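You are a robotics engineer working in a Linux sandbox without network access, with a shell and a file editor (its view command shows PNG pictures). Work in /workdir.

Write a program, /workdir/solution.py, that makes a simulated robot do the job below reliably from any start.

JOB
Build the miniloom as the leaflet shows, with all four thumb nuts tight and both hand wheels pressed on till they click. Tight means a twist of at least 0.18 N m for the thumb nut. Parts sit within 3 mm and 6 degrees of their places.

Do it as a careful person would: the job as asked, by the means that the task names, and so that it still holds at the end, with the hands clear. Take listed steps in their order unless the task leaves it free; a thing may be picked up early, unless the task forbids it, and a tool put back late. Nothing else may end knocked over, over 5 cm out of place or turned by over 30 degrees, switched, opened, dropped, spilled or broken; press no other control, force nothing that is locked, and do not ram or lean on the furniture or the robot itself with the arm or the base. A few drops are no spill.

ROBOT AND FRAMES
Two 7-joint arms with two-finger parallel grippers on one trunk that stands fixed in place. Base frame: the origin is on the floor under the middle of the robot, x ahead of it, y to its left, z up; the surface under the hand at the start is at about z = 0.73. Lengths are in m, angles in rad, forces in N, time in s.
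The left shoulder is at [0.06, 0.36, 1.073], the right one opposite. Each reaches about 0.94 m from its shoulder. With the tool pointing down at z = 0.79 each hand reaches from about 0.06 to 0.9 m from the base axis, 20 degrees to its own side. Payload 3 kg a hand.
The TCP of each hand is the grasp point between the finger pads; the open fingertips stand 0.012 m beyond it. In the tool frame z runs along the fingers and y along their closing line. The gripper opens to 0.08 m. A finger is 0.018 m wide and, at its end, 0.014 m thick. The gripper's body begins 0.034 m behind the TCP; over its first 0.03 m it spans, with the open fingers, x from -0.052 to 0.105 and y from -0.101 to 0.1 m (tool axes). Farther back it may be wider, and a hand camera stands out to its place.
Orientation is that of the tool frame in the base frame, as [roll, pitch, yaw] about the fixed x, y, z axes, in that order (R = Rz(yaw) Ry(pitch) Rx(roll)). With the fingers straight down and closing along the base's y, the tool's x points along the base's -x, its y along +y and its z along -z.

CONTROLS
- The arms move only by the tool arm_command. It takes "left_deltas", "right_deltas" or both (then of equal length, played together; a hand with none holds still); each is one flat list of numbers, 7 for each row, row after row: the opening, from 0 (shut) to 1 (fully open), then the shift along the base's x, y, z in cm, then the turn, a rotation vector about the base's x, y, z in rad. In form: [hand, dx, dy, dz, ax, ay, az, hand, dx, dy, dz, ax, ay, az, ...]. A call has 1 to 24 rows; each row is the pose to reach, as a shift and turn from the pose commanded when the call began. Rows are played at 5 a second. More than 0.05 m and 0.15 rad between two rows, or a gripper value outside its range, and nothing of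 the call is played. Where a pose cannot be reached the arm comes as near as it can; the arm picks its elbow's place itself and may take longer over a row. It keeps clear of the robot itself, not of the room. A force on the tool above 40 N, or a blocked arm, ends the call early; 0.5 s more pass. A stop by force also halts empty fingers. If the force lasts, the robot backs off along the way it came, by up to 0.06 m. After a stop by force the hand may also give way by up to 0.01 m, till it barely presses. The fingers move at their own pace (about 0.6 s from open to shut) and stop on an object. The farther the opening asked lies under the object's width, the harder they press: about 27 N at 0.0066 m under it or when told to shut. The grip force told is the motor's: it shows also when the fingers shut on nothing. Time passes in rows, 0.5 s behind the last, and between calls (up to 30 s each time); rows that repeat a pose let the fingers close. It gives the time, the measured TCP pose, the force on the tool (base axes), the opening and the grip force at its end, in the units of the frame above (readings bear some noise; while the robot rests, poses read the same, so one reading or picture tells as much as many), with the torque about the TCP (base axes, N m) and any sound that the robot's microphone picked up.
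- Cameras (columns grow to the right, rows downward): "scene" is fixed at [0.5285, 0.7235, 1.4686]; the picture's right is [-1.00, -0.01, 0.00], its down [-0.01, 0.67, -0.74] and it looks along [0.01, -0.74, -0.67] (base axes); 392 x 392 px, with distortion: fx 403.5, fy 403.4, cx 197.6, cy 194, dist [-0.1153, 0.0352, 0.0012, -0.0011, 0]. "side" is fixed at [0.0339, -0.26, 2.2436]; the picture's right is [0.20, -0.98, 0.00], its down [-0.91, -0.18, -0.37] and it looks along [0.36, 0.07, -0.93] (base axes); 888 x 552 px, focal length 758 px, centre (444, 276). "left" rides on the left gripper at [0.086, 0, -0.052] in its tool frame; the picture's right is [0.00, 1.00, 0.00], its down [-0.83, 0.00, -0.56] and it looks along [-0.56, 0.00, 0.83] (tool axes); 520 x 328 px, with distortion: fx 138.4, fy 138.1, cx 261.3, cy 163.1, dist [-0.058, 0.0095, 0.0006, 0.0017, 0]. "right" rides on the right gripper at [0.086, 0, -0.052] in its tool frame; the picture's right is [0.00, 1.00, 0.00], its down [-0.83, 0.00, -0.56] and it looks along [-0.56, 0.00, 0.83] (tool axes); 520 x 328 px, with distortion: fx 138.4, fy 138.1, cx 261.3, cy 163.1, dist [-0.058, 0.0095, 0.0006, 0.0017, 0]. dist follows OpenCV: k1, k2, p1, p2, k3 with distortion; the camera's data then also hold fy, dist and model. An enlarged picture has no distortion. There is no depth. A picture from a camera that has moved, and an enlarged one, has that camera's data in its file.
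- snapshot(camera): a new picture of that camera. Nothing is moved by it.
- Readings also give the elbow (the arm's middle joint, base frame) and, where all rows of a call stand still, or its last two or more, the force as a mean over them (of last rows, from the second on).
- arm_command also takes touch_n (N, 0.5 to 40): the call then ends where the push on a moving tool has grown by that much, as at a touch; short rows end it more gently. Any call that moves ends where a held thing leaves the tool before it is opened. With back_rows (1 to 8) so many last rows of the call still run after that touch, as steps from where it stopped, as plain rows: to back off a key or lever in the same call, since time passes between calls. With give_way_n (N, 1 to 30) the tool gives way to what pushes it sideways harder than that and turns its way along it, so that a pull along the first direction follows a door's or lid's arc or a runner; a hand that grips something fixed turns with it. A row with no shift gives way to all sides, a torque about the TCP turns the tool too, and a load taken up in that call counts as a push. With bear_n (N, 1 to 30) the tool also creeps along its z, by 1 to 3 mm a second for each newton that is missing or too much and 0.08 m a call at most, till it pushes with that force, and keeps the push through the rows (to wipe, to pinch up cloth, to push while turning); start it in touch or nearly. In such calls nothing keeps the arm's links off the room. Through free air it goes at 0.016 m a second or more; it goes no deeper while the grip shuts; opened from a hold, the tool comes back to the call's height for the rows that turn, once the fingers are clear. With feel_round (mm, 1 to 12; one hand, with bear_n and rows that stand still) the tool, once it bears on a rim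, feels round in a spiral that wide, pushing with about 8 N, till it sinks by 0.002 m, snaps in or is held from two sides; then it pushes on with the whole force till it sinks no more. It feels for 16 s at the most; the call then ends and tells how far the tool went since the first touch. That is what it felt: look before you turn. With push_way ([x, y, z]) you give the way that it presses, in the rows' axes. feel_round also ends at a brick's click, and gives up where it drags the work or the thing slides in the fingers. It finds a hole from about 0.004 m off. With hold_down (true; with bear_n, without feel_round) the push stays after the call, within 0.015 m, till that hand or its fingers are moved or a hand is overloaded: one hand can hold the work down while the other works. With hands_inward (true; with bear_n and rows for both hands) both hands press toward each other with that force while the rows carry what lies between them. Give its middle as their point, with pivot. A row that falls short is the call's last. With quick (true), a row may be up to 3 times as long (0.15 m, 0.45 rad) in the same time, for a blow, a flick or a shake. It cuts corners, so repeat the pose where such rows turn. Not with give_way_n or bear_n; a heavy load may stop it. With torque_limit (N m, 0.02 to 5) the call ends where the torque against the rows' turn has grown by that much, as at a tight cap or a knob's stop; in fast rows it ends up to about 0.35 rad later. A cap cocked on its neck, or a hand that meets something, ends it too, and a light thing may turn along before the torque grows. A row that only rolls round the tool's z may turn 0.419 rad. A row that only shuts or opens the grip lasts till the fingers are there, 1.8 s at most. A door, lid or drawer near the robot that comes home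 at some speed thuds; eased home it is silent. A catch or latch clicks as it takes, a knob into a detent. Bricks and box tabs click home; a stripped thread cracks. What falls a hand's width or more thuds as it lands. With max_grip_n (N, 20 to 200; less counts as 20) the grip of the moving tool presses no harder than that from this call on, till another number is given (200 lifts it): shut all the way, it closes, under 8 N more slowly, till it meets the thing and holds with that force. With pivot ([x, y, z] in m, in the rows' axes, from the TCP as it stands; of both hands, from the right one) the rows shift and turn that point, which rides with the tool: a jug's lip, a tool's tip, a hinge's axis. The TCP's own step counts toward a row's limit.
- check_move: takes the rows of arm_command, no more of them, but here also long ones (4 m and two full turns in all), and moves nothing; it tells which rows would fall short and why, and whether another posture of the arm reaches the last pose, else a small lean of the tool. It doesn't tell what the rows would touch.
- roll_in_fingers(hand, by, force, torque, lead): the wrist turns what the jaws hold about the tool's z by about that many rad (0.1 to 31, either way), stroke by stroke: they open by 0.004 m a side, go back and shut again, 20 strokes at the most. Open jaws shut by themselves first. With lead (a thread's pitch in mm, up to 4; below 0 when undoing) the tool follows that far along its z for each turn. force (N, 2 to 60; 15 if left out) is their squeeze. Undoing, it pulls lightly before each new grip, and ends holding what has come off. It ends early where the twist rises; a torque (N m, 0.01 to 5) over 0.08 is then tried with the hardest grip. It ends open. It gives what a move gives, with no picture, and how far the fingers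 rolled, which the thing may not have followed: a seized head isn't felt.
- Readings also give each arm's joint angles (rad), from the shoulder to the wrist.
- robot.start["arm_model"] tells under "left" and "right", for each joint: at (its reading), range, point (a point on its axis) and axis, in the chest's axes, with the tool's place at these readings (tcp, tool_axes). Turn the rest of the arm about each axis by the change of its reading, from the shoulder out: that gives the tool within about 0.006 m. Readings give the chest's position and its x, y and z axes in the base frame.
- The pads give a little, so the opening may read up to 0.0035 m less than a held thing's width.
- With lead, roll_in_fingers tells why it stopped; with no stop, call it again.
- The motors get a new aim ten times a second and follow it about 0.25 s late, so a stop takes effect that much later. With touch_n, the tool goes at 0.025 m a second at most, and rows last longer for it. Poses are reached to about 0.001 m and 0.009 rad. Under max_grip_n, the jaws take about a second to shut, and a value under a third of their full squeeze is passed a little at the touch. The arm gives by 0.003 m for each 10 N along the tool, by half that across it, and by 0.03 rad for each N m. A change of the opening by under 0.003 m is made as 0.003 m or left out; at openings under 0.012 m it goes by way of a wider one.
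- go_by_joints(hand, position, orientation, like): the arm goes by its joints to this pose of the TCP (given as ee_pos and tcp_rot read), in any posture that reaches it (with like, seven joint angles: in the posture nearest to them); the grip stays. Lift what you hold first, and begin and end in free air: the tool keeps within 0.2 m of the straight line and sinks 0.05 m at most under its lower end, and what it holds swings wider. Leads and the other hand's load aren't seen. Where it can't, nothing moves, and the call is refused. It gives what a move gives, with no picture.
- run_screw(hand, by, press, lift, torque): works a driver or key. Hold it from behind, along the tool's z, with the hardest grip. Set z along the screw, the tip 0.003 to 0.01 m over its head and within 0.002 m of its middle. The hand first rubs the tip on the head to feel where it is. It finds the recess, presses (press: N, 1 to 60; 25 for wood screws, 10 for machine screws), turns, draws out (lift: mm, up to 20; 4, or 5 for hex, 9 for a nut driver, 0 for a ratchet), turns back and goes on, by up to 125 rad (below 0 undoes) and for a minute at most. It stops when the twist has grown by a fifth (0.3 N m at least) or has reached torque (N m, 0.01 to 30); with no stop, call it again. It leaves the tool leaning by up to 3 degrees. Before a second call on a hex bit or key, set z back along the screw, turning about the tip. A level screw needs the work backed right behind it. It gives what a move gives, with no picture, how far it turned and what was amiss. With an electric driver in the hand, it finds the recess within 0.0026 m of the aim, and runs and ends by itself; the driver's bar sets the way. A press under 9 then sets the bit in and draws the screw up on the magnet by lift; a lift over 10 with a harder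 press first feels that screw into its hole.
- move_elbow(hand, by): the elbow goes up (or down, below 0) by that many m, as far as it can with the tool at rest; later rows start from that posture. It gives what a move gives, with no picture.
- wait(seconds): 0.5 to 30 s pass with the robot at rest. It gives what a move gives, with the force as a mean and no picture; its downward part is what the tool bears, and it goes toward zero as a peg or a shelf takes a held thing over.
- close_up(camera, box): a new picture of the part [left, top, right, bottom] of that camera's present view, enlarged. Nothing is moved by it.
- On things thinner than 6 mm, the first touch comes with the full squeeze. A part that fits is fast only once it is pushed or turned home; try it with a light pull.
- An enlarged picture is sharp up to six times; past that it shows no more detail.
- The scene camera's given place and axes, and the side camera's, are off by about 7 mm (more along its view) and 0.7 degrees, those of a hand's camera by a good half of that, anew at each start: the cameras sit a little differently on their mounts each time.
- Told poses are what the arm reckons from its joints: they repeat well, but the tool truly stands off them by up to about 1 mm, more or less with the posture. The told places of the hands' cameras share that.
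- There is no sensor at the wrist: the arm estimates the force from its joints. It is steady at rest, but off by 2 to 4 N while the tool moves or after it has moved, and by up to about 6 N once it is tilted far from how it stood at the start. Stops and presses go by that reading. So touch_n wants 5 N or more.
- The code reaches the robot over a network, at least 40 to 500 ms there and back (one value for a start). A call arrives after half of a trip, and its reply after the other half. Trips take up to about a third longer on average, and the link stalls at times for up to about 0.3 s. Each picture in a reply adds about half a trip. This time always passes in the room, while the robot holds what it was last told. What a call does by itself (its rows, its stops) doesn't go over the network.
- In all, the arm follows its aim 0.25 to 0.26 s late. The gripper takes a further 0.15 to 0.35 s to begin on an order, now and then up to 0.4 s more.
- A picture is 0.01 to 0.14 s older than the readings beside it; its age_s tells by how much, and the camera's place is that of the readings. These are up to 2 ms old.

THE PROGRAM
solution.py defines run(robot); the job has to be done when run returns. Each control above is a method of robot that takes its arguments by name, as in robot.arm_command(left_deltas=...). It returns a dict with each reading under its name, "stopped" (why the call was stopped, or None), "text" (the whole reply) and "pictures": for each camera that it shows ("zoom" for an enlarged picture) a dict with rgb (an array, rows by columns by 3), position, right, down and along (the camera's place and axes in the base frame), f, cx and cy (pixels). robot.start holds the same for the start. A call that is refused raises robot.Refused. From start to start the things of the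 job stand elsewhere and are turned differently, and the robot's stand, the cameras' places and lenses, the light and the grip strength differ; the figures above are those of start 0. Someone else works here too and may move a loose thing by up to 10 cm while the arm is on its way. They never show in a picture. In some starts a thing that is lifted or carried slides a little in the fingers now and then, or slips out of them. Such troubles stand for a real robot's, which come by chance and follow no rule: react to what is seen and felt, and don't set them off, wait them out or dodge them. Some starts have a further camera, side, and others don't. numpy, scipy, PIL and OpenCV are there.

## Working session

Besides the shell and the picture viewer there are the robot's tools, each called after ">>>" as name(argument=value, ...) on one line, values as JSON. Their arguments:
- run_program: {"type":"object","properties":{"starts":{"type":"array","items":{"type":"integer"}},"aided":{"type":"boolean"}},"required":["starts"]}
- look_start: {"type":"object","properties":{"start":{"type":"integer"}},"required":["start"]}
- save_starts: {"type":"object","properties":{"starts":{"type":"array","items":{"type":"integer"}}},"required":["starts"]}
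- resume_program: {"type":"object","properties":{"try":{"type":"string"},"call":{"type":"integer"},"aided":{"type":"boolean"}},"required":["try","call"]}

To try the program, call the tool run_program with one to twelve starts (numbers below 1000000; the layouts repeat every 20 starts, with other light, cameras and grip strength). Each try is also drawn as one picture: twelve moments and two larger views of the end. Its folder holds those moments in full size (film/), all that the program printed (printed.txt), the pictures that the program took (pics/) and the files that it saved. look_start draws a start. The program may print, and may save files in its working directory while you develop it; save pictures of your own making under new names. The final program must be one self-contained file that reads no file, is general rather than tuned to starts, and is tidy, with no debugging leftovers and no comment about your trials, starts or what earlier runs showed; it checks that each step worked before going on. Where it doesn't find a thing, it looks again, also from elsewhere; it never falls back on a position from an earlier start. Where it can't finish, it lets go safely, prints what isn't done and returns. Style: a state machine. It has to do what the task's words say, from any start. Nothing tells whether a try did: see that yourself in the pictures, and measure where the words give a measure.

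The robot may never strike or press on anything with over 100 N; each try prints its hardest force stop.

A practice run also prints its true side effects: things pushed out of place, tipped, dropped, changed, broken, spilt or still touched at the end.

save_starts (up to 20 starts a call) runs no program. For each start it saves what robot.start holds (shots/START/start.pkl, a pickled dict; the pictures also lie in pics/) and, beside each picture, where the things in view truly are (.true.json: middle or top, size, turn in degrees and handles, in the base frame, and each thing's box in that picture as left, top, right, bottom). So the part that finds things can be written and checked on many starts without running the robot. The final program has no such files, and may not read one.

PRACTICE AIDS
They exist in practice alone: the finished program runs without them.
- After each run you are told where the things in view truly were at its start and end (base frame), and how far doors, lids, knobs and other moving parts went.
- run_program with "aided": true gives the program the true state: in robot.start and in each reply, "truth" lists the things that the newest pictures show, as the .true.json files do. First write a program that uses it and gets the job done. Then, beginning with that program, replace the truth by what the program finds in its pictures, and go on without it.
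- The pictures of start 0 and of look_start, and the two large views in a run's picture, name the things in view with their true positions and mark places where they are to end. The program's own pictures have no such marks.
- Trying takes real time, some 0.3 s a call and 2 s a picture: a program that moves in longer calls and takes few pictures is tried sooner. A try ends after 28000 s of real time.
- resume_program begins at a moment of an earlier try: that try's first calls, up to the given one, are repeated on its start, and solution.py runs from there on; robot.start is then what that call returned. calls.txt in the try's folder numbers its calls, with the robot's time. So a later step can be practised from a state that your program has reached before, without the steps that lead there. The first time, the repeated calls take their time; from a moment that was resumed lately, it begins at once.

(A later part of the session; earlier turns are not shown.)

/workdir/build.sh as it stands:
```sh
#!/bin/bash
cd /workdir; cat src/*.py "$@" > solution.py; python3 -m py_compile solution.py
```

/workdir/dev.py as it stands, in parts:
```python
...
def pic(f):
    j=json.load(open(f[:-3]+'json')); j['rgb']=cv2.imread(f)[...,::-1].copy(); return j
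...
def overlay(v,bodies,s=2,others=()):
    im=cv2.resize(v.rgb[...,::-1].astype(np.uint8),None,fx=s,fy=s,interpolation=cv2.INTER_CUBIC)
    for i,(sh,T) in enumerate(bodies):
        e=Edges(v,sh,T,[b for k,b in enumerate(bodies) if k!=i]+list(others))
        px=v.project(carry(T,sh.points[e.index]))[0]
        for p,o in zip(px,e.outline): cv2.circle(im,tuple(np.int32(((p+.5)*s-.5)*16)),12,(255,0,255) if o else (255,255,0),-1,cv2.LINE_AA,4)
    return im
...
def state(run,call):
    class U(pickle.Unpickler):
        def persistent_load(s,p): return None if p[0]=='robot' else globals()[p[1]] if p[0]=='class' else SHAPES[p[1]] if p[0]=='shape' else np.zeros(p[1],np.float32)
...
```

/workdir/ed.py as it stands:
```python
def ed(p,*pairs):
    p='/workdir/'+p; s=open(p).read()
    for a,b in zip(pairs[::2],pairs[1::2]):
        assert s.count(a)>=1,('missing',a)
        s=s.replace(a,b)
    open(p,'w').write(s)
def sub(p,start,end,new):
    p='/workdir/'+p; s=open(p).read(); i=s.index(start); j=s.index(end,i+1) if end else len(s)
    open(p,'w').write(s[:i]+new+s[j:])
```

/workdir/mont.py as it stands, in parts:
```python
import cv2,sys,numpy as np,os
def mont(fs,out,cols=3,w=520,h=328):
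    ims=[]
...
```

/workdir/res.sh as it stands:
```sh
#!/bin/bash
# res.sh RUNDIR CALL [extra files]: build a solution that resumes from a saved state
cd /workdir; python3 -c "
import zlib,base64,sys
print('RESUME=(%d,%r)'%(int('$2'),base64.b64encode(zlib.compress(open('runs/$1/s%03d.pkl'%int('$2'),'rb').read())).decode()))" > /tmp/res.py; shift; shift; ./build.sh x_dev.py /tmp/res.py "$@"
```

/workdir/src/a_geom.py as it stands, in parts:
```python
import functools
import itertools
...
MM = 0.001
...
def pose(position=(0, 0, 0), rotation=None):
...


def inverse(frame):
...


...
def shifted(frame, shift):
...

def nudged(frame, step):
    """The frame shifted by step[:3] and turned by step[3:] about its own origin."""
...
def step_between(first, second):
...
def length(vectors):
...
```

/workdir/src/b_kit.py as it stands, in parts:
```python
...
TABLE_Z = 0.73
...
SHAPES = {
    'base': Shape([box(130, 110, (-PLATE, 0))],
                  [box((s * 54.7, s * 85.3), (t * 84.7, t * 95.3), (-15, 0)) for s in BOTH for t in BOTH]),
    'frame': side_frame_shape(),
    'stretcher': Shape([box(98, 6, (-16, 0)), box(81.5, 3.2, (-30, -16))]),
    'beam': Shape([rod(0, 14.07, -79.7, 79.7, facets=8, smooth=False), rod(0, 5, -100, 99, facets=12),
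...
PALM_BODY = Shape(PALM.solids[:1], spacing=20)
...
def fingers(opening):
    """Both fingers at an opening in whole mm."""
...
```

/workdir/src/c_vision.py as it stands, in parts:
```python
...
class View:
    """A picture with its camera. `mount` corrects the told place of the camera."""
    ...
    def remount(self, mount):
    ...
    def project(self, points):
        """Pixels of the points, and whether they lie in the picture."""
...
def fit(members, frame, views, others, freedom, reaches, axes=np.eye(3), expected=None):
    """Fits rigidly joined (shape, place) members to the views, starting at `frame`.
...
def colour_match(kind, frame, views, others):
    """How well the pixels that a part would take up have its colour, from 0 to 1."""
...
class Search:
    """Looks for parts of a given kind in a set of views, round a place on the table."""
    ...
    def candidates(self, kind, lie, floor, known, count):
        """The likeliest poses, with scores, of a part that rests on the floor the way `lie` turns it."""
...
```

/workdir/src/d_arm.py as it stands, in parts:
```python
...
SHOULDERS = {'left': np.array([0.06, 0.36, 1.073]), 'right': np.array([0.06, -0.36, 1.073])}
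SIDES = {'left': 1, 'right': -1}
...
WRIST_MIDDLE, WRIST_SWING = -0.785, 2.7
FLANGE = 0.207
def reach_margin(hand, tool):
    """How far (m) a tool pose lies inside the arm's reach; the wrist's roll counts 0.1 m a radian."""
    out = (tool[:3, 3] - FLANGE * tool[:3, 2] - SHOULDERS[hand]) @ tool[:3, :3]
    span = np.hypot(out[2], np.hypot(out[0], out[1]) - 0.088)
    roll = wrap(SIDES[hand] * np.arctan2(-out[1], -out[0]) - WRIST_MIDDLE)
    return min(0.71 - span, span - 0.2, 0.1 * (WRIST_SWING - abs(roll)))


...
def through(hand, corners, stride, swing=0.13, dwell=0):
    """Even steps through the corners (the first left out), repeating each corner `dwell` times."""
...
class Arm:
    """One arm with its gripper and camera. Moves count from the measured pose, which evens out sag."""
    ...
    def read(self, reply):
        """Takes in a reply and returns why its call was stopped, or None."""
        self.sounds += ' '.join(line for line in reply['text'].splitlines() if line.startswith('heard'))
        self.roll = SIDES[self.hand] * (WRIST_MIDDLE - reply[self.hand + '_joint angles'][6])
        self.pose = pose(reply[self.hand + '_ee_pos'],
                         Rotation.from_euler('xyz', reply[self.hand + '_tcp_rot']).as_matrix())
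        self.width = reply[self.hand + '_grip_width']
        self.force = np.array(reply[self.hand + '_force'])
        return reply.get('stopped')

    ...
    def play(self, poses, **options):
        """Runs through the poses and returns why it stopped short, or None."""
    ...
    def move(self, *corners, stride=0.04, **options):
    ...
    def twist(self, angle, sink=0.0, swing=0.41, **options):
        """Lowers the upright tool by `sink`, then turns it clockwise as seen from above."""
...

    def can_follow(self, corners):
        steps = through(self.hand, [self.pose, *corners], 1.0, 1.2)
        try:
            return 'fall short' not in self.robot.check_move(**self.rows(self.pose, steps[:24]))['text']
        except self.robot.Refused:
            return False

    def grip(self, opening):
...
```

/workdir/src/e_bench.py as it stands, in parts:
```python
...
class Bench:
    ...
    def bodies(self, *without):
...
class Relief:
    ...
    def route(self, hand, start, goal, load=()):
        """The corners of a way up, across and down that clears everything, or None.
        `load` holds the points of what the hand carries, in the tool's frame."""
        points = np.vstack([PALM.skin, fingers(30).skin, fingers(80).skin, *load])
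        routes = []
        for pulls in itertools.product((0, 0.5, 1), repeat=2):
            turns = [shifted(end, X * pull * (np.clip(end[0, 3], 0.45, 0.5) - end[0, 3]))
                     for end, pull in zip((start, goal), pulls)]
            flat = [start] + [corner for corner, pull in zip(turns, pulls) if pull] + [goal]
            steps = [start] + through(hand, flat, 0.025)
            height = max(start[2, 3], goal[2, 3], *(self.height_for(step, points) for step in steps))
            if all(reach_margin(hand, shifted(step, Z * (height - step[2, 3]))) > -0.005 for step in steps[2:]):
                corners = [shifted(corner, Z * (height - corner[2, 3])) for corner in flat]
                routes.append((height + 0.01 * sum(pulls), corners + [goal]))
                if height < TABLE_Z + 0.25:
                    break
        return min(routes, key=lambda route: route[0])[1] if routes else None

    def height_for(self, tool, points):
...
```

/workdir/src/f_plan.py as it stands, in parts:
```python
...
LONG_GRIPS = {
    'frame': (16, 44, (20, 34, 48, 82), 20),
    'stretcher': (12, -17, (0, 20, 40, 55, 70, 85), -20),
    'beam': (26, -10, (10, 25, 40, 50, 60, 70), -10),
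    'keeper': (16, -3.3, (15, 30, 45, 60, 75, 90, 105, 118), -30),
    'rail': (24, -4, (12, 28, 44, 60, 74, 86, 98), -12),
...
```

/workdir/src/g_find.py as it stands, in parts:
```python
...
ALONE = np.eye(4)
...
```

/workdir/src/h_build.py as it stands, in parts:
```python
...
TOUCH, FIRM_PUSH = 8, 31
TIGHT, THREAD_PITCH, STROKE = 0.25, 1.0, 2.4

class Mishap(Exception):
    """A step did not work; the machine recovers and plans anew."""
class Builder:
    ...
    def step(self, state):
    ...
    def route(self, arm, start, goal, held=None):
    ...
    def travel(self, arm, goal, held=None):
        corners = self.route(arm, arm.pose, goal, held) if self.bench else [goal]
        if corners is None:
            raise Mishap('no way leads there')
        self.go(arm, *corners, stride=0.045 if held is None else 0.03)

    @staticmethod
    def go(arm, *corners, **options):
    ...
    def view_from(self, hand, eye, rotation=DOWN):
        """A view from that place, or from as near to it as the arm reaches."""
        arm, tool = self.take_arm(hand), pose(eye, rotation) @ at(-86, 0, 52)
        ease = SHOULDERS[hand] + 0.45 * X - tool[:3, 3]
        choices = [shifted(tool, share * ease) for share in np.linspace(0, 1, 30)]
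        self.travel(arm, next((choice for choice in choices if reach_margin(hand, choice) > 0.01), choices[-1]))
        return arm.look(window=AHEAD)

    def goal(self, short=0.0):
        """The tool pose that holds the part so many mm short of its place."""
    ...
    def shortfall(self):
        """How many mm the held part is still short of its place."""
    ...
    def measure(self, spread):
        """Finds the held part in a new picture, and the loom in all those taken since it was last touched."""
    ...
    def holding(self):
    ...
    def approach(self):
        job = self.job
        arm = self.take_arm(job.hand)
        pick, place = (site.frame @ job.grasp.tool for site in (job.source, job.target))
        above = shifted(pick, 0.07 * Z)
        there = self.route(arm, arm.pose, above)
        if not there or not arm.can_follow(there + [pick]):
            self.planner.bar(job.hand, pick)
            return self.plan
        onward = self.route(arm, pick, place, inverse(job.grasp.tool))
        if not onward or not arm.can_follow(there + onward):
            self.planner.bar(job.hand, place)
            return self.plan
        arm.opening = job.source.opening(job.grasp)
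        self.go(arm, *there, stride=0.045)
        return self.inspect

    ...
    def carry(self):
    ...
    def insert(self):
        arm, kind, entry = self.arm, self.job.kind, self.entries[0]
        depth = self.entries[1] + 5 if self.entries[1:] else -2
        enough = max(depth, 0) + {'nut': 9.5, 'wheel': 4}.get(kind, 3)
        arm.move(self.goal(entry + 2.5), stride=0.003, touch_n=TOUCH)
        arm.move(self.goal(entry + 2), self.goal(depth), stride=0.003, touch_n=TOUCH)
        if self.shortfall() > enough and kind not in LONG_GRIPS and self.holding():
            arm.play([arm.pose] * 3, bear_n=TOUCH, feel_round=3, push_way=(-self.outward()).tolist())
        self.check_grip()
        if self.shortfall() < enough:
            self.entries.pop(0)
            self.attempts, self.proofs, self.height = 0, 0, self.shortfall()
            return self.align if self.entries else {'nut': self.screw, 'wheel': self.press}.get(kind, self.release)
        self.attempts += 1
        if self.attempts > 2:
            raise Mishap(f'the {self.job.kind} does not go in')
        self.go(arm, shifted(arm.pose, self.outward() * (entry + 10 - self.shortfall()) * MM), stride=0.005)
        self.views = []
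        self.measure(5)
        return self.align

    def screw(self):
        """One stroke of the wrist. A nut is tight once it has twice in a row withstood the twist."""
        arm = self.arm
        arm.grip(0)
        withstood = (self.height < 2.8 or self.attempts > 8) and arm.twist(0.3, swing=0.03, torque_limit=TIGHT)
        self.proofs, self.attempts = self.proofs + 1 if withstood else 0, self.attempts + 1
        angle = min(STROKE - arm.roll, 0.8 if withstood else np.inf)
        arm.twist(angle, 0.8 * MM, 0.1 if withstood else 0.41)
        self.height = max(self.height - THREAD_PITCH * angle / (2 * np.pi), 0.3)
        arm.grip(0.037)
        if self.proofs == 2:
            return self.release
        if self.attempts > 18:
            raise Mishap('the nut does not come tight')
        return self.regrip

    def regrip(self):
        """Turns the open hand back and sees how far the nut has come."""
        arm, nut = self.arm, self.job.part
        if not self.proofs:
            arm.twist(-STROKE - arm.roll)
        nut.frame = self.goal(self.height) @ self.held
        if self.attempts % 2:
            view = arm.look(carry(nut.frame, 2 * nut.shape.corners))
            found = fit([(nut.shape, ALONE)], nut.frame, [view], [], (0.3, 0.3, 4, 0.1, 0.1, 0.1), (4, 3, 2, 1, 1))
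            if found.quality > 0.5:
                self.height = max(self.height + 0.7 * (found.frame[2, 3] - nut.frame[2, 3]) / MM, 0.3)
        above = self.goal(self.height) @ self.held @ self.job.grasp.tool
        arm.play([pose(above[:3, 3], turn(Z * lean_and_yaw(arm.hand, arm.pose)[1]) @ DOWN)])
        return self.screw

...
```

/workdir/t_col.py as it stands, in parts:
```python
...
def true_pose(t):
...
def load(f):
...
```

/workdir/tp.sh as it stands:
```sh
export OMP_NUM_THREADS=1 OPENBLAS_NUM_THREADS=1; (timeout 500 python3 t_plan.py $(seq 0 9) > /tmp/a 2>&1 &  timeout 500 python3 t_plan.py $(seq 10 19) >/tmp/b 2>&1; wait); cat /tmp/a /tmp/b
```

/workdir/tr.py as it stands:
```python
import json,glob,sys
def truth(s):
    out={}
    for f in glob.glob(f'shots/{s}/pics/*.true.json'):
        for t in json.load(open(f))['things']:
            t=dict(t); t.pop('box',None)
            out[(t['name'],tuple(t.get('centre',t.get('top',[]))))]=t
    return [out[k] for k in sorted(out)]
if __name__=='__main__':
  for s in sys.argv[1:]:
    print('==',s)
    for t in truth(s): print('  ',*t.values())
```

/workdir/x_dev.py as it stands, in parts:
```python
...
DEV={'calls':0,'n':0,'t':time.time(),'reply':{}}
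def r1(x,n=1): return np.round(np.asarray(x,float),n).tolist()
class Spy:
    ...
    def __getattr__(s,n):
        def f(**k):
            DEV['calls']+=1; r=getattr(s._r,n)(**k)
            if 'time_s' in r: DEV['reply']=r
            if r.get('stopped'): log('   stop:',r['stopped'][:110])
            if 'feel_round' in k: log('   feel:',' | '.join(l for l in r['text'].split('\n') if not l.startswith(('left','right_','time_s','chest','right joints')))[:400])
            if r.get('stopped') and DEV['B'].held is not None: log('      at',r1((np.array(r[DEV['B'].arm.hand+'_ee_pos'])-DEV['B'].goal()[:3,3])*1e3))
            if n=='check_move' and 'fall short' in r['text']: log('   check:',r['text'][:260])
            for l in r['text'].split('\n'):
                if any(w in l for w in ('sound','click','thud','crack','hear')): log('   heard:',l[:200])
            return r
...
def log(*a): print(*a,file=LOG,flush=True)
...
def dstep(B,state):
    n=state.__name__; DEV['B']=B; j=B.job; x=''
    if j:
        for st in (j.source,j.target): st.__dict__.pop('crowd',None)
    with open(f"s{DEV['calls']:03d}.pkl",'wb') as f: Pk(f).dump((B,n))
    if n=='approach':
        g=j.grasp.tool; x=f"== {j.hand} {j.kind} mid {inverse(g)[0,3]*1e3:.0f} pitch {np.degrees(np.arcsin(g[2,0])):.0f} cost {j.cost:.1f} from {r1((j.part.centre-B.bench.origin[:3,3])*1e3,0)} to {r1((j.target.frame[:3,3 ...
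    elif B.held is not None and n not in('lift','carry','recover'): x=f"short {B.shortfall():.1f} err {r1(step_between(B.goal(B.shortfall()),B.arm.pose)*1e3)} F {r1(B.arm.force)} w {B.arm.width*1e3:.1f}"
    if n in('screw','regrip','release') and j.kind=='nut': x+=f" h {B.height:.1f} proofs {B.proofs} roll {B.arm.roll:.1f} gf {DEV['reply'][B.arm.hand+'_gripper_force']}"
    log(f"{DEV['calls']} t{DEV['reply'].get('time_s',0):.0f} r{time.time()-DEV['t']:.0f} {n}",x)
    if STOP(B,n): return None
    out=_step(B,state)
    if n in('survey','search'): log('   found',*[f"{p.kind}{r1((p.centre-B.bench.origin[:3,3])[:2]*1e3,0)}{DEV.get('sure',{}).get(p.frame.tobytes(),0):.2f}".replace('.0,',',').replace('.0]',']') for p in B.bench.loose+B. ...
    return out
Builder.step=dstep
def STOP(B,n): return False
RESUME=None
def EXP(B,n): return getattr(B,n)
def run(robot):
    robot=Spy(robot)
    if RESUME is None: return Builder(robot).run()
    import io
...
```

```bash
cd /workdir; python3 - <<'E'
from ed import *
ed('src/d_arm.py',
"return min(0.71 - span, span - 0.2,","return min(0.71 - span, 0.5 * (span - 0.215),",
"""        self.roll = SIDES[self.hand] * (WRIST_MIDDLE - reply[self.hand + '_joint angles'][6])
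""","""        self.joints = np.array(reply[self.hand + '_joint angles'])
        self.roll = SIDES[self.hand] * (WRIST_MIDDLE - self.joints[6])
""",
"""    def can_follow(self""",'''    def straighten(self):
        """In free air: brings the elbow back over the line from shoulder to wrist, if it has wandered off."""
        if abs(self.joints[2]) > 0.4:
            out, like = carry(self.pose, -FLANGE * Z) - SHOULDERS[self.hand], self.joints.copy()
            like[[0, 1, 2, 4]] = -SIDES[self.hand] * np.arctan2(out[1], out[0]), like[1] * np.cos(like[2]), 0, 0
            with contextlib.suppress(self.robot.Refused):
                self.read(self.robot.go_by_joints(
                    hand=self.hand, position=self.pose[:3, 3].tolist(), like=like.tolist(),
                    orientation=Rotation.from_matrix(self.pose[:3, :3]).as_euler('xyz').tolist()))

    def can_follow(self''')
ed('src/a_geom.py',"import functools","import contextlib\nimport functools")
sub('src/e_bench.py',"            steps = [start] + through(hand, flat, 0.025)","                routes.append(","""            height = max(self.height_for(step, points) for step in [start] + through(hand, flat, 0.025))
            corners = [shifted(corner, Z * max(height - corner[2, 3], 0)) for corner in flat]
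            least = min(reach_margin(hand, start), reach_margin(hand, goal), 0) - 0.003
            if all(reach_margin(hand, step) > least for step in through(hand, corners, 0.025)[1:]):
""")
ed('src/h_build.py',
"""        self.go(arm, *corners, stride=0.045 if held is None else 0.03)
""","""        self.follow(arm, corners, 0.045 if held is None else 0.03)

    def follow(self, arm, corners, stride):
        self.go(arm, *corners[:-1], stride=stride)
        arm.straighten()
        if length(corners[-1][:3, 3] - arm.pose[:3, 3]) > 3 * MM:
            self.go(arm, corners[-1], stride=stride)
""",
"if self.bench else [goal]","if self.bench else [goal, goal]",
"        self.go(arm, *there, stride=0.045)\n","        self.follow(arm, there, 0.045)\n",
"""        self.travel(arm, next((choice for choice in choices if reach_margin(hand, choice) > 0.01), choices[-1]))
""","""        self.travel(arm, next((choice for choice in choices if reach_margin(hand, choice) > 0.015
                               and self.route(arm, arm.pose, choice)), choices[-1]))
""",
"if self.shortfall() > enough and kind not in LONG_GRIPS and self.holding():","if self.shortfall() > enough and self.holding():")
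ed('x_dev.py',"""    log(f"{DEV['calls']} t""","""    if n in('inspect','insert','recover') and hasattr(B.arm,'joints'): x+=f" q {r1(B.arm.joints)}"
    log(f"{DEV['calls']} t""",
"""            if n=='check_move'""","""            if 'out of reach' in r['text']: log('   reach:',[l for l in r['text'].split('\\n') if 'out of reach' in l][0][:250])
            if n=='check_move'""")
E
grep -B3 -A3 -h 'feel:' runs/019_start21/log.txt | cut -c1-150 | head -16; sh tp.sh
```

```text
   stop: stopped in row 6 (left hand): the force on the tool changed by as much as was asked; the commanded pose now li
      at [-0.3, 0.2, 11.2]
   stop: stopped in row 3 (left hand): it sank and bears again, or is held from two sides; the commanded pose is now th
   feel: the left tool went since the first touch: [-0.0012, -0.0001, -0.0001] | stopped in row 3 (left hand): it sank and bears again, or is held fro
      at [-2.0, -0.1, 5.4]
250 t524 r603 screw short 5.4 err [-2.0, -0.1, 0.0, -1.7, -8.4, 1.6] F [2.8, 0.9, -0.6] w 25.1 h 5.4 proofs 0 roll 0.8 gf 28.2
253 t529 r627 regrip short 5.2 err [-3.1, -0.1, 0.0, -10.7, -10.5, -1635.3] F [-2.0, 1.2, -0.4] w 37.0 h 5.2 proofs 0 roll 2.2 gf 0.1
--
   stop: stopped in row 6 (right hand): the force on the tool changed by as much as was asked; the commanded pose now l
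      at [-0.5, 0.5, 11.5]
   stop: stopped in row 3 (right hand): it sank and bears again, or is held from two sides; the commanded pose is now t
   feel: the right tool went since the first touch: [-0.0006, -0.0008, -0.0062] | stopped in row 3 (right hand): it sank and bears again, or is held f
      at [-0.4, -0.6, 5.7]
354 t745 r1185 screw short 5.7 err [-0.4, -0.6, 0.0, -0.3, 1.0, -5.5] F [-3.0, 0.9, 1.5] w 24.8 h 5.7 proofs 0 roll -0.3 gf 28.9
357 t751 r1205 regrip short 5.0 err [-0.3, -1.0, 0.0, -4.5, -6.3, -2671.7] F [-2.5, 0.2, -0.5] w 37.0 h 5.2 proofs 0 roll 2.3 gf 0.0
0 5s Rfra Rfra Lstr Lbea *Rhed(-25,0)0.7[105, -403] Rbea Rkee Lkee Rrai Rrai Rnut Rnut *Rnut(-0,-15)1.3[-192, 8] Rnut Rwhe Rwhe Lblo Rblo Rhed
1 5s Rfra Lfra Lstr Lbea *Rbea(70,12)3.8[108, -312] Rbea(41,12)2.8 Rkee Lkee Rrai Lrai Lnut Rnut Lnut Rwhe *Rhed(-25,0)0.6[105, -403] *Rblo(0,0)0.5[-102, -282] Rwhe Rblo Lblo Rhed
2 5s Rfra Rfra Lstr Rbea *Rhed(-25,0)0.6[105, -403] Rbea Rkee Lkee Rrai Lrai Rnut Rnut *Lnut(-0,-15)1.3[-102, 268] Lnut Rwhe Rwhe Rblo Lblo(15,-30)2.6 Rhed
3 6s *Rblo(0,0)0.6[-192, 8] Lfra Rfra Lstr Lbea Rbea Rkee Lkee Lrai Rrai Rnut Rnut *Lnut(-0,-15)2.2[-62, -272] Lnut Rwhe Rwhe(1,60)5.0 Lblo Rblo Rhed
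4 11s Rfra Lfra *Lkee(103,12)6.4[-12, 238] Lstr Lbea *Rhed(-25,0)0.5[-55, -403] Rbea Rkee Lkee Lrai Rrai Lnut *Lnut(0,-30)2.4[158, 268] Lnut *Lblo(7,-15)1.3[-112, 268] Rnut Rwhe *Rhed(-25,0)0.5[60, -403] Rwhe Lblo Rblo Rhed
5 2s Rfra Lfra Lstr Lbea *Rhed(-25,0)0.7[105, -403] Rbea Lkee *Rkee(-102,12)4.5[28, -342] Rkee Rrai Lrai(-11,-25)2.6 Lnut Rnut Lnut(0,0)2.5 Rwhe Rwhe Rblo Rblo Rhed
6 3s Rfra Lfra Lstr Lbea *Rbea(70,12)4.1[148, -322] Rbea Rkee Lkee Rrai Lrai Lnut Rnut Lnut Rwhe Rwhe Rblo Lblo Rhed
7 8s Rfra Lfra Lstr Lbea *Rhed(-25,0)1.6[-55, -403] Rbea Rkee Lkee Lrai Rrai Lnut Lnut *Lnut(0,-30)2.2[-72, 268] Rnut *Rblo(0,0)0.7[-82, 268] Rwhe *Rhed(-25,0)1.6[60, -403] Rwhe(-5,-37)2.7 Rblo Lblo Rhed
8 8s Rfra Lfra Lstr Lbea *Rbea(-66,-25)4.2[198, -382] Rbea Lkee Rkee Rrai Lrai Lnut Rnut *Rblo(7,-15)2.2[-112, -262] *Rnut(-0,30)2.2[-192, -2] Rnut Rwhe Rwhe Rblo Lblo Rhed
9 2s Rfra Lfra Lstr Lbea *Rhed(-25,0)0.6[105, -403] Rbea Lkee Rkee Rrai Lrai Rnut Lnut Lnut Rwhe Rwhe Rblo Lblo Rhed
10 5s Rfra Lfra Lstr Rbea Lbea Lkee Rkee Lrai Rrai(-59,-12)2.7 Lnut Lnut *Rnut(-0,30)2.1[-102, -262] Rnut Rwhe Rwhe Lblo Rblo Rhed
11 10s Rfra Lfra Lstr Lbea *Rbea(-70,-12)3.5[-22, -542] Rbea Lkee Rkee Rrai Lrai(-11,-25)2.6 Lnut *Rnut(0,-30)2.1[-192, 28] Rnut *Lnut(-0,-15)1.4[-112, 268] Rnut Rwhe Rwhe Rblo Lblo Rhed
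12 5s Rfra *Lkee(-90,0)3.8[-2, 218] Rfra Lstr Lbea *Rhed(-25,0)0.6[105, -403] Rbea Rkee Lkee(-90,0)3.7 Lrai Rrai Lnut Rnut Lnut Rwhe Rwhe Rblo Rblo Rhed
13 5s Rfra Lfra Lstr Lbea *Rhed(-25,0)0.6[105, -403] Rbea Lkee Rkee Lrai Rrai Rnut Lnut *Lnut(-0,-15)1.3[-112, 268] Lnut Rwhe Rwhe Rblo Lblo(15,-30)2.6 Rhed
14 5s Rfra Lfra Lstr Lbea *Rhed(-25,0)0.5[-55, -403] Rbea(41,12)3.0 Lkee Rkee(54,25)4.6 Rrai Lrai Rnut Rnut Rnut *Lblo(0,0)0.5[-122, 278] Rwhe *Rhed(-25,0)0.6[60, -403] Rwhe Rblo Lblo Rhed
15 7s Lfra Rfra Lstr Lbea *Rhed(-25,0)0.7[-55, -403] Rbea(41,12)2.7 Lkee Rkee(-59,-12)3.5 Lrai Rrai Lnut Rnut(0,0)2.5 *Lnut(-0,-15)1.8[-62, 268] Lnut *Rblo(0,0)0.8[-92, 268] Rwhe *Rhed(-25,0)0.7[60, -403] Rwhe Rblo Rblo Rhed
16 4s Rfra Lfra Lstr Lbea Rbea Lkee Rkee Lrai Rrai Rnut Lnut *Rnut(-0,-15)1.3[-192, 38] Rnut Rwhe Rwhe Lblo Rblo Rhed
17 5s Rfra Lfra Lstr Lbea *Rblo(0,0)0.9[-112, -272] *Rhed(-25,0)0.6[105, -403] *Rbea(-60,0)1.7[-2, -332] Rbea Rkee Lkee(-90,0)3.7 Rrai Lrai(-54,-25)3.4 Lnut Lnut Rnut Rwhe Rwhe Rblo Lblo Rhed
18 6s Lfra *Lrai(74,0)4.7[218, 358] Rfra Lstr Lbea *Rhed(-25,0)0.7[105, -403] Rbea Lkee Rkee Rrai Lrai Lnut Lnut *Rnut(-0,-15)1.5[18, -312] Rnut Rwhe Rwhe Rblo Rblo Rhed
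19 2s Rfra Lfra Lstr Lbea *Rhed(-25,0)0.6[-55, -403] Rbea(41,12)3.1 Lkee Rkee Lrai Rrai Lnut Rnut Lnut Rwhe *Rhed(-25,0)0.6[60, -403] Rwhe Rblo Lblo(15,-30)2.6 Rhed
```

```bash
cd /workdir && cat > /tmp/e.py <<'E'
def EXP(B,n):
    R=B.robot; rng=np.random.default_rng(1); done={'frame'}
    for a in B.arms.values(): a.read(R.start)
    s=getattr(B,n)
    while s and s.__name__!='screw':
        if s.__name__=='insert' and B.job.kind not in done:
            done.add(B.job.kind); a=B.arm; entry=B.entries[0]
            for i in range(4):
                ang=rng.uniform(0,6.28); off=np.r_[np.array([np.cos(ang),np.sin(ang)])*rng.uniform(1.,2.)*MM,0,0,0,rng.uniform(-.008,.008)]
                G=lambda s: nudged(B.goal(s),off); P0=B.bench.plate.frame; H0=B.held
                a.move(G(entry+2.5),stride=.003); a.move(G(entry+2),G(-2),stride=.003,touch_n=TOUCH); s0=B.shortfall(); t0=DEV['reply']['time_s']; why=''
                if s0>(9.5 if B.job.kind=='nut' else 3): why=a.play([a.pose]*3,bear_n=8,feel_round=3,push_way=[0,0,-1]) or ''
                s2=B.shortfall(); t=DEV['reply']['time_s']-t0; e=r1(step_between(B.goal(s2),a.pose)[[0,1,4,5]]*1e3)
                if B.job.kind=='nut' and s2<9.5: print('nut',s0,s2); break
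                a.move(shifted(a.pose,Z*(entry+12-s2)*MM),stride=.005); B.views=[]; B.measure(5); a.move(B.goal(entry+5),stride=.005); B.measure(2.5)
                print(B.job.kind,r1(off[[0,1,5]]*1e3),f"{s0:.0f}>{s2:.0f} {t:.0f}s d{length(step_between(P0,B.bench.plate.frame)[:2])*1e3:.1f}",e,'slid',r1(step_between(H0,B.held)[[0,2,4]]*1e3,0),why[30:60])
        s=B.step(s)
    a=B.arm
    def tz(): return DEV['reply'][a.hand+'_wrist_torque'][2]
    def probe(ang,sw):
        a.grip(0); g=DEV['reply'][a.hand+'_gripper_force']; a.twist(ang,.8*MM,sw); t1=tz(); w=a.width; a.play([a.pose]*3); t2=tz(); a.grip(.037); t3=tz()
        return f"{t1-t3:.2f}/{t2-t3:.2f}({w*1e3:.1f})",g
    for i in range(11):
        ang=STROKE-a.roll; print(r1(B.height),*probe(ang,.41),end='; '); B.attempts+=1; B.height=max(B.height-ang/6.28,.3); B.regrip()
    for lim,dz in ((200,0),(27,0),(27,3)):
        a.play([shifted(a.pose,Z*dz*MM)],max_grip_n=lim); print('\n',lim,dz,end=': ')
        for i in range(9):
            o,g=probe(.12,.04); print(o,end=' '); a.play([shifted(a.pose,Z*.8*MM)])
        print(g)
E
./res.sh 019_start28 55 /tmp/e.py
```

```text
(no output)
```

>>> resume_program(try="019_start28", call=55)

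```text
start 28: the program ran to its end; ended at 1306 s after 820 calls; force stops 0; side effects: none; picture: runs/022_start28/film.png
truly, at the start (base frame, m): side frame middle [0.58, 0.095, 0.79], turned -90.0 degrees; keeper strip middle [0.572, 0.148, 0.735], turned -90.0 degrees; cross rail middle [0.58, 0.202, 0.736], turned 0.0 degrees; loom beam middle [0.596, 0.257, 0.743], turned -84.0 degrees; heddle block middle [0.386, 0.02, 0.76], turned -49.0 degrees; side frame middle [0.58, -0.265, 0.79], turned -90.0 degrees; keeper strip middle [0.57, -0.312, 0.735], turned -91.0 degrees; cross rail middle [0.487, -0.366, 0.736], turned -3.0 degrees; loom beam middle [0.612, -0.436, 0.743], turned -86.0 degrees; heddle block middle [0.374, -0.192, 0.76], turned 34.0 degrees; stretcher middle [0.58, 0.318, 0.747], turned 0.0 degrees; small heddle middle [0.58, -0.488, 0.773], turned 0.0 degrees; thumb nut middle [0.369, -0.09, 0.736], turned 108.0 degrees; thumb nut middle [0.433, 0.201, 0.736], turned -39.0 degrees; hand wheel middle [0.4, 0.29, 0.761], turned 90.0 degrees; thumb nut middle [0.445, -0.428, 0.736], turned -98.0 degrees
truly, at the end (base frame, m): side frame middle [0.552, 0.007, 0.794], turned -90.0 degrees; keeper strip middle [0.552, 0.006, 0.821], turned 90.0 degrees; cross rail middle [0.66, -0.083, 0.832], turned -90.0 degrees; loom beam middle [0.488, -0.09, 0.795], turned 1.0 degrees; heddle block middle [0.386, 0.02, 0.76], turned -49.0 degrees; side frame middle [0.553, -0.174, 0.794], turned -90.0 degrees; keeper strip middle [0.554, -0.174, 0.821], turned 90.0 degrees; cross rail middle [0.445, -0.084, 0.832], turned 90.0 degrees; loom beam middle [0.618, -0.089, 0.795], turned 1.0 degrees; heddle block middle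 [0.374, -0.192, 0.76], turned 34.0 degrees; stretcher middle [0.553, -0.084, 0.775], turned -90.0 degrees; small heddle middle [0.58, -0.488, 0.773], turned 0.0 degrees; thumb nut middle [0.369, -0.09, 0.736], turned 108.0 degrees; thumb nut middle [0.433, 0.201, 0.736], turned -39.0 degrees; hand wheel middle [0.4, 0.29, 0.761], turned 90.0 degrees; thumb nut middle [0.445, -0.428, 0.736], turned -98.0 degrees
stretcher [-1.9, -0.1, -5.7] -1>-1 0s d0.7 [-1.1, -0.7, 0.6, -3.9] slid [1.0, -0.0, 4.0] 
stretcher [1.2, -0.4, -1.2] 42>-1 8s d0.7 [-0.9, 0.4, -4.1, 5.0] slid [0.0, -0.0, 4.0] it sank and bears again, or is
stretcher [0.7, -1.2, 0.8] 3>3 0s d0.2 [0.5, -0.5, -4.3, -4.0] slid [0.0, -0.0, -1.0] 
stretcher [1.7, 0.3, 0.6] 1>1 0s d0.7 [0.9, -0.1, -1.2, -1.2] slid [0.0, -0.0, 1.0] 
beam [-0.9, 1.6, -3.1] 0>0 0s d0.2 [-0.2, 0.7, 0.9, -5.0] slid [0.0, -0.0, 10.0] 
beam [-1.1, 0.3, -1.6] 0>0 0s d0.1 [-0.6, 0.2, -1.7, -1.6] slid [-0.0, -0.0, 3.0] 
beam [0.4, 1.2, 4.0] 0>0 0s d0.2 [0.4, 0.4, -2.0, 3.2] slid [-0.0, 0.0, 2.0] 
beam [-0.3, 1.5, 7.7] 0>0 0s d0.3 [0.0, 0.2, -5.0, 8.8] slid [0.0, 0.0, 2.0] 
keeper [1.7, -0.4, 0.7] 35>-1 6s d0.3 [0.4, 0.4, -72.4, 13.2] slid [0.0, 1.0, 51.0] it sank and bears again, or is
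keeper [-0.2, 1.1, 7.5] -0>-0 0s d0.1 [0.5, 1.0, -8.6, 5.2] slid [-0.0, 0.0, 4.0] 
keeper [-1.1, -0.1, 2.0] 31>23 3s d0.5 [1.5, -0.6, 27.3, 2.7] slid [0.0, 3.0, 120.0] it sank and bears again, or is
keeper [0.3, -1.6, 6.7] 35>1 6s d0.2 [1.4, -0.0, -1.0, 1.0] slid [0.0, 0.0, 6.0] it sank and bears again, or is
rail [1.5, 0.4, -0.7] -1>-1 0s d0.2 [1.5, 0.5, 2.7, -2.3] slid [0.0, -0.0, -8.0] 
rail [1.5, 0.6, 5.6] 13>-2 5s d0.6 [0.2, 0.2, 0.2, 0.4] slid [-0.0, -0.0, 39.0]  it sank and bears again, or i
rail [-1.1, -0.7, 5.4] -1>-1 0s d0.6 [-1.1, -0.5, -0.4, -0.1] slid [0.0, 0.0, 6.0] 
rail [-1.5, -0.1, 4.0] 11>-1 6s d0.4 [0.1, -0.6, 3.8, 2.4] slid [-0.0, -0.0, -36.0]  it sank and bears again, or i
nut 12.454581743845283 5.15458174384531
4.8 0.04/0.02(25.3) 29.4; 6.3 0.01/0.01(25.0) 29.1; 5.6 0.01/0.00(24.8) 28.7; 4.9 -0.04/-0.03(25.0) 29.0; 4.1 -0.03/-0.03(25.0) 28.6; 3.1 0.05/0.06(25.0) 28.9; 2.4 -0.03/-0.04(25.0) 29.4; 1.6 -0.03/-0.04(24.8) 29.0; 0.9 0.14/0.07(25.3) 29.4; 0.8 0.03/0.00(25.3) 29.0; 0.3 0.23/0.15(25.3) 28.6; 
 200 0: 0.13/-0.02(25.3) 0.16/0.06(25.0) 0.11/0.06(25.0) 0.06/-0.07(25.0) 0.18/0.19(25.0) 0.27/0.21(25.3) 0.20/0.13(25.3) 0.10/0.04(25.3) 0.16/0.11(25.0) 28.6

 27 0: 0.18/0.17(25.0) 0.15/0.17(25.0) 0.17/0.07(25.0) 0.22/0.13(25.3) 0.05/0.03(25.0) 0.01/0.03(25.0) 0.16/0.08(24.8) 0.15/0.07(25.0) 0.19/0.10(24.8) 29.1

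 27 3: 0.19/0.13(24.8) 0.19/0.06(24.8) 0.15/0.10(25.0) 0.19/0.12(24.8) 0.13/0.12(24.8) 0.20/0.16(24.8) 0.12/-0.05(24.5) 0.11/0.10(25.0) 0.11/0.10(24.8) 29.3
```

```bash
cd /workdir; python3 - <<'E'
from ed import *
ed('src/d_arm.py',"""        self.force = np.array(reply[self.hand + '_force'])
""","""        self.force, self.torque = (np.array(reply[self.hand + name]) for name in ('_force', '_wrist_torque'))
""")
sub('src/h_build.py',"    def screw(self):","    def regrip(",'''    def screw(self):
        """One stroke of the wrist. A nut is tight once it has twice withstood the twist and then held against the hand."""
        arm = self.arm
        arm.grip(0)
        withstood = (self.height < 2 or self.attempts > 8) and arm.twist(0.7, swing=0.035, torque_limit=TIGHT)
        angle = min(STROKE - arm.roll, 0.8 if withstood else np.inf)
        arm.twist(angle, 0.8 * MM, 0.06 if withstood else 0.41)
        self.height = max(self.height - THREAD_PITCH * angle / (2 * np.pi), 0.3)
        borne = arm.torque[2]
        arm.grip(0.037)
        self.proofs += bool(withstood) and borne - arm.torque[2] > 0.08
        self.attempts += 1
        if self.proofs == 2:
            return self.release
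        if self.attempts > 22:
            raise Mishap('the nut does not come tight')
        return self.regrip

''')
ed('src/h_build.py',"TIGHT, THREAD_PITCH, STROKE = 0.25,","TIGHT, THREAD_PITCH, STROKE = 0.21,",
"        if not self.proofs:\n            arm.twist","        if arm.roll > STROKE - 1.5:\n            arm.twist",
"""        if self.shortfall() > enough and self.holding():
            arm.play(""","""        before = np.inf
        while enough < self.shortfall() < before - 2 and self.holding():
            before = self.shortfall()
            arm.play(""")
E
cat >> dev.py <<'E'
CAM=pose((.086,0,-.052),np.array([[0,1,0],[-.829,0,-.559],[-.559,0,.829]]).T)
def views_of(run,a,b,B):
    out=[]
    for f in sorted(glob.glob(f'/workdir/runs/{run}*/pics/*.png')):
        n=int(os.path.basename(f).split('_')[0])
        if a<n<=b:
            p=pic(f); v=View(p); tool=v.told@inverse(CAM); h=p.get('camera') or ('left' if tool[1,3]-B.bench.origin[1,3]>.08 else 'right')
            v.remount(B.arms[h].mount); v.blockers=[(fingers(80),tool),(PALM_BODY,tool)]; v.n=n; out.append(v)
    return out
E
cat runs/019_start22/pics/0[23]?_zoom.json | head -c 600; cat > /tmp/t.py <<'E'
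import sys; sys.path.insert(0,'/workdir')
from t_col import *
from tr import truth
ims=[]
for s in (22,23,24,27,30):
    run=f'019_start{s}'; L=open(f'runs/{run}/log.txt').read().split('\n'); i=[k for k,l in enumerate(L) if l.endswith('survey ')][0]; a=int(L[i].split()[0]); b=int(L[i+2].split()[0])
    B=state(run,b); V=views_of(run,a,b,B); known=B.bench.bodies()
    for t in truth(s%20):
        k,T=true_pose(t)
        if k=='wheel' or any(length(p.centre-T[:3,3])<.02 for p in B.bench.loose): continue
        near=sorted(V,key=lambda v:length(v.eye-T[:3,3])-v.project(T[:3,3])[1])[:4]
        F=fit([(SHAPES[k],ALONE)],T,near,known,(3,3,.5,.01,.01,3),(3,2,1.5)); c=Search(V,B.bench.low-.02,B.bench.high+.06).candidates(k,np.eye(3),TABLE_Z,known,6)
        print(s,k,r1((T[:3,3]-B.bench.origin[:3,3])*1e3,0),r1([F.quality,F.weakest,colour_match(k,F.frame,near,known)],2),F.count,[(r1(x,2),int(length((f[:3,3]-T[:3,3])[:2])*1e3)) for x,f in c])
        for v in near[:2]:
            im=overlay(v,[(SHAPES[k],F.frame)],2,known); p=np.int32(v.project(T[:3,3])[0]*2); im=cv2.copyMakeBorder(im,200,200,200,200,0); ims.append(im[max(p[1]+60,0):max(p[1]+340,9),max(p[0]+20,0):max(p[0]+380,9)])
mont(ims,'/tmp/v.jpg',4,360,280)
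E
python3 /tmp/t.py
```

```text
{"position": [0.4953, -0.0755, 1.0008], "right": [0.9855, 0.1702, 0.0003], "down": [0.1404, -0.8144, 0.5632], "along": [0.0961, -0.5549, -0.8263], "f": 233.3, "cx": 264.6, "cy": 304.4, "age_s": 0.034}{"position": [0.5088, -0.135, 1.0071], "right": [-0.0009, 1.0, 0.0011], "down": [0.9398, 0.0004, 0.3416], "along": [0.3416, 0.0013, -0.9398], "f": 233.3, "cx": 264.6, "cy": 304.4, "age_s": 0.053}{"position": [0.374, -0.1356, 0.9717], "right": [0.0015, 1.0, 0.0012], "down": [0.6276, -0.0019, 0.7785], "along": [0.7785, -0.0004, -0.6276], "f": 233.3, "cx": 264.6, "cy": 304.4, "age_s": 0.052}{"positio22 block [-162.0, -17.0, -11.0] [0.5, 0.37, 0.63] 310 [(0.41, 4), (0.23, 335), (0.19, 22), (0.17, 471), (0.16, 490), (0.15, 341)]
23 block [-160.0, -302.0, -11.0] [0.96, 0.93, 0.85] 114 [(0.43, 16), (0.35, 11), (0.35, 15)]
24 stretcher [25.0, 403.0, 12.0] [0.51, 0.5, 0.63] 749 [(0.36, 1), (0.3, 265), (0.19, 104), (0.19, 287), (0.16, 107)]
24 nut [-110.0, 436.0, -14.0] [0.62, 0.53, 0.09] 144 []
27 heddle [24.0, -399.0, 64.0] [0.38, 0.33, 0.75] 211 [(0.45, 888), (0.32, 873), (0.3, 861), (0.26, 477), (0.26, 631), (0.25, 498)]
30 block [-176.0, -56.0, -11.0] [0.59, 0.31, 0.34] 176 [(0.45, 14), (0.34, 12), (0.32, 55), (0.29, 51), (0.28, 223), (0.28, 75)]
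```

View /tmp/v.jpg

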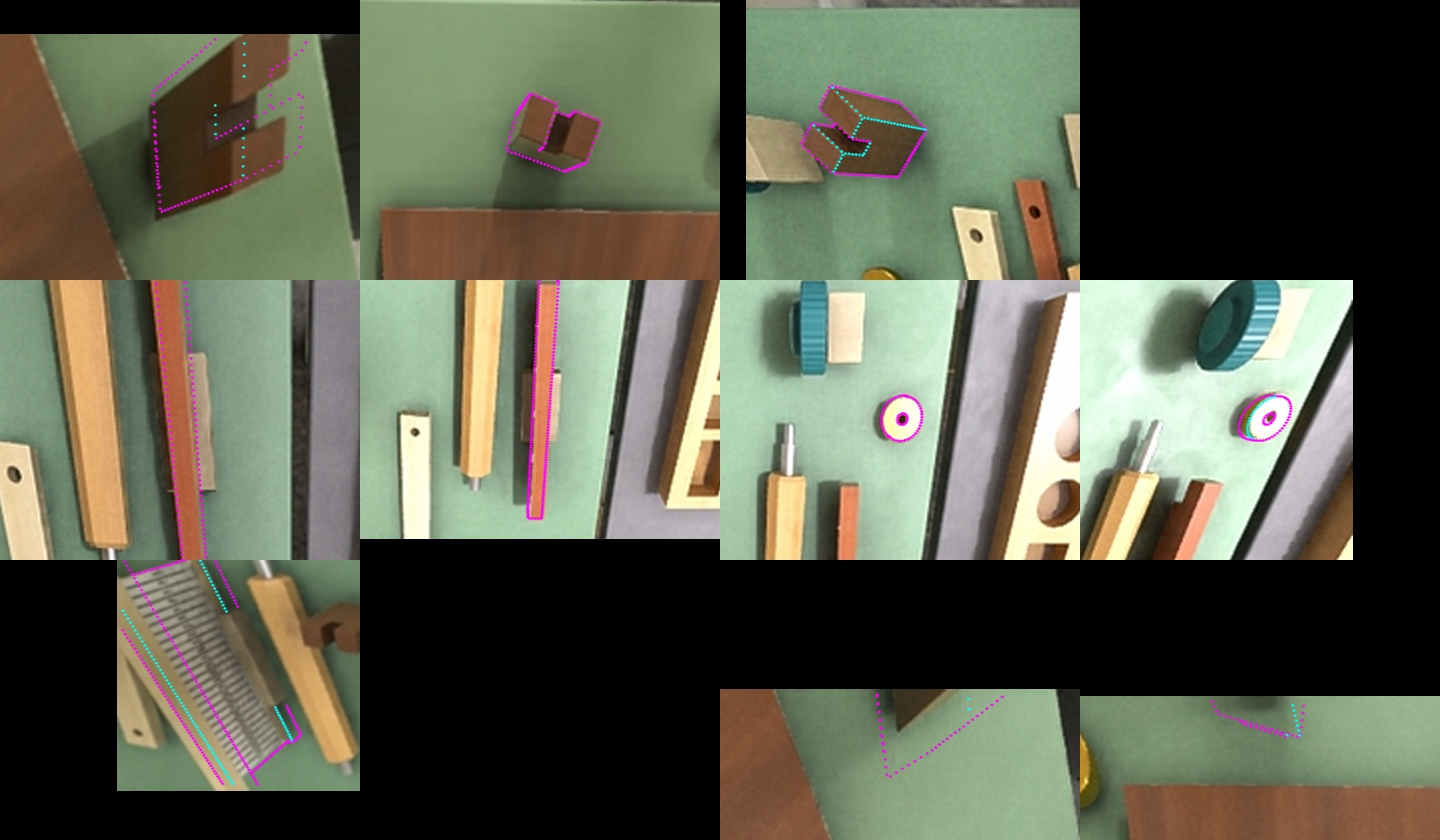

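```bash
cd /workdir && python3 - <<'E'
from ed import *
sub('dev.py',"def views_of",None,'''def views_of(run,a,b,B,hands=None):
    d=glob.glob(f'/workdir/runs/{run}*')[0]; out=[]
    if os.path.exists(d+'/looks.pkl'):
        f=open(d+'/looks.pkl','rb'); L=[]
        while f.peek(1): L.append(pickle.load(f))
        J={f:json.load(open(f)) for f in glob.glob(d+'/pics/*.json') if 'true' not in f}
        for n,meta,mount,tool,width in L:
            if a<n<=b:
                f=min(J,key=lambda f:length(np.subtract(J[f]['position'],meta['position']))+abs(J[f]['cx']-meta['cx'])+abs(J[f].get('age_s',0)-meta.get('age_s',0))+length(np.subtract(J[f]['right'],meta['right'])))
                v=View(pic(f[:-4]+'png'),mount,[(fingers(round(width*1e3)),tool),(PALM_BODY,tool)]); v.n=n; out.append(v)
        return out
    calls=[int(l.split()[0]) for l in open(d+'/calls.txt') if 'close_up' in l or 'snapshot' in l]
    for n,f in zip(calls,sorted(f for f in glob.glob(d+'/pics/*.png') if '/000_' not in f)):
        if a<n<=b:
            v=View(pic(f)); tool=v.told@inverse(CAM); h={'L':'left','R':'right'}[hands[len(out)]]
            v.remount(B.arms[h].mount); v.blockers=[(fingers(80),tool),(PALM_BODY,tool)]; v.n=n; out.append(v)
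    return out
''')
ed('x_dev.py',"Builder.step=dstep","""Builder.step=dstep
_look=Arm.look
def look(a,*p,**k):
    v=_look(a,*p,**k)
    with open('looks.pkl','ab') as f: pickle.dump((DEV['calls'],DEV['meta'],a.mount,a.pose,a.width),f)
    return v
Arm.look=look""","            if 'time_s' in r:","""            if n in('close_up','snapshot'): DEV['meta']={a:b for a,b in list(r['pictures'].values())[-1].items() if a!='rgb'}
            if 'time_s' in r:""")
E
sed -i "s/views_of(run,a,b,B)/views_of(run,a,b,B,'LLLLRRRRRR')/" /tmp/t.py; python3 /tmp/t.py
```

```text
22 block [-162.0, -17.0, -11.0] [0.69, 0.63, 0.68] 225 [(0.51, 12), (0.32, 14), (0.17, 471), (0.16, 490)]
23 block [-160.0, -302.0, -11.0] [0.77, 0.7, 0.69] 315 [(0.4, 15), (0.32, 9)]
24 stretcher [25.0, 403.0, 12.0] [0.51, 0.5, 0.63] 749 [(0.36, 1), (0.19, 104), (0.16, 650), (0.16, 107), (0.16, 748), (0.15, 848)]
24 nut [-110.0, 436.0, -14.0] [0.62, 0.53, 0.09] 144 []
27 heddle [24.0, -399.0, 64.0] [0.29, 0.23, 0.65] 900 [(0.45, 888), (0.32, 873), (0.3, 861), (0.28, 5), (0.26, 631), (0.25, 498)]
30 block [-176.0, -56.0, -11.0] [0.87, 0.83, 0.62] 275 [(0.44, 16), (0.35, 18)]
```

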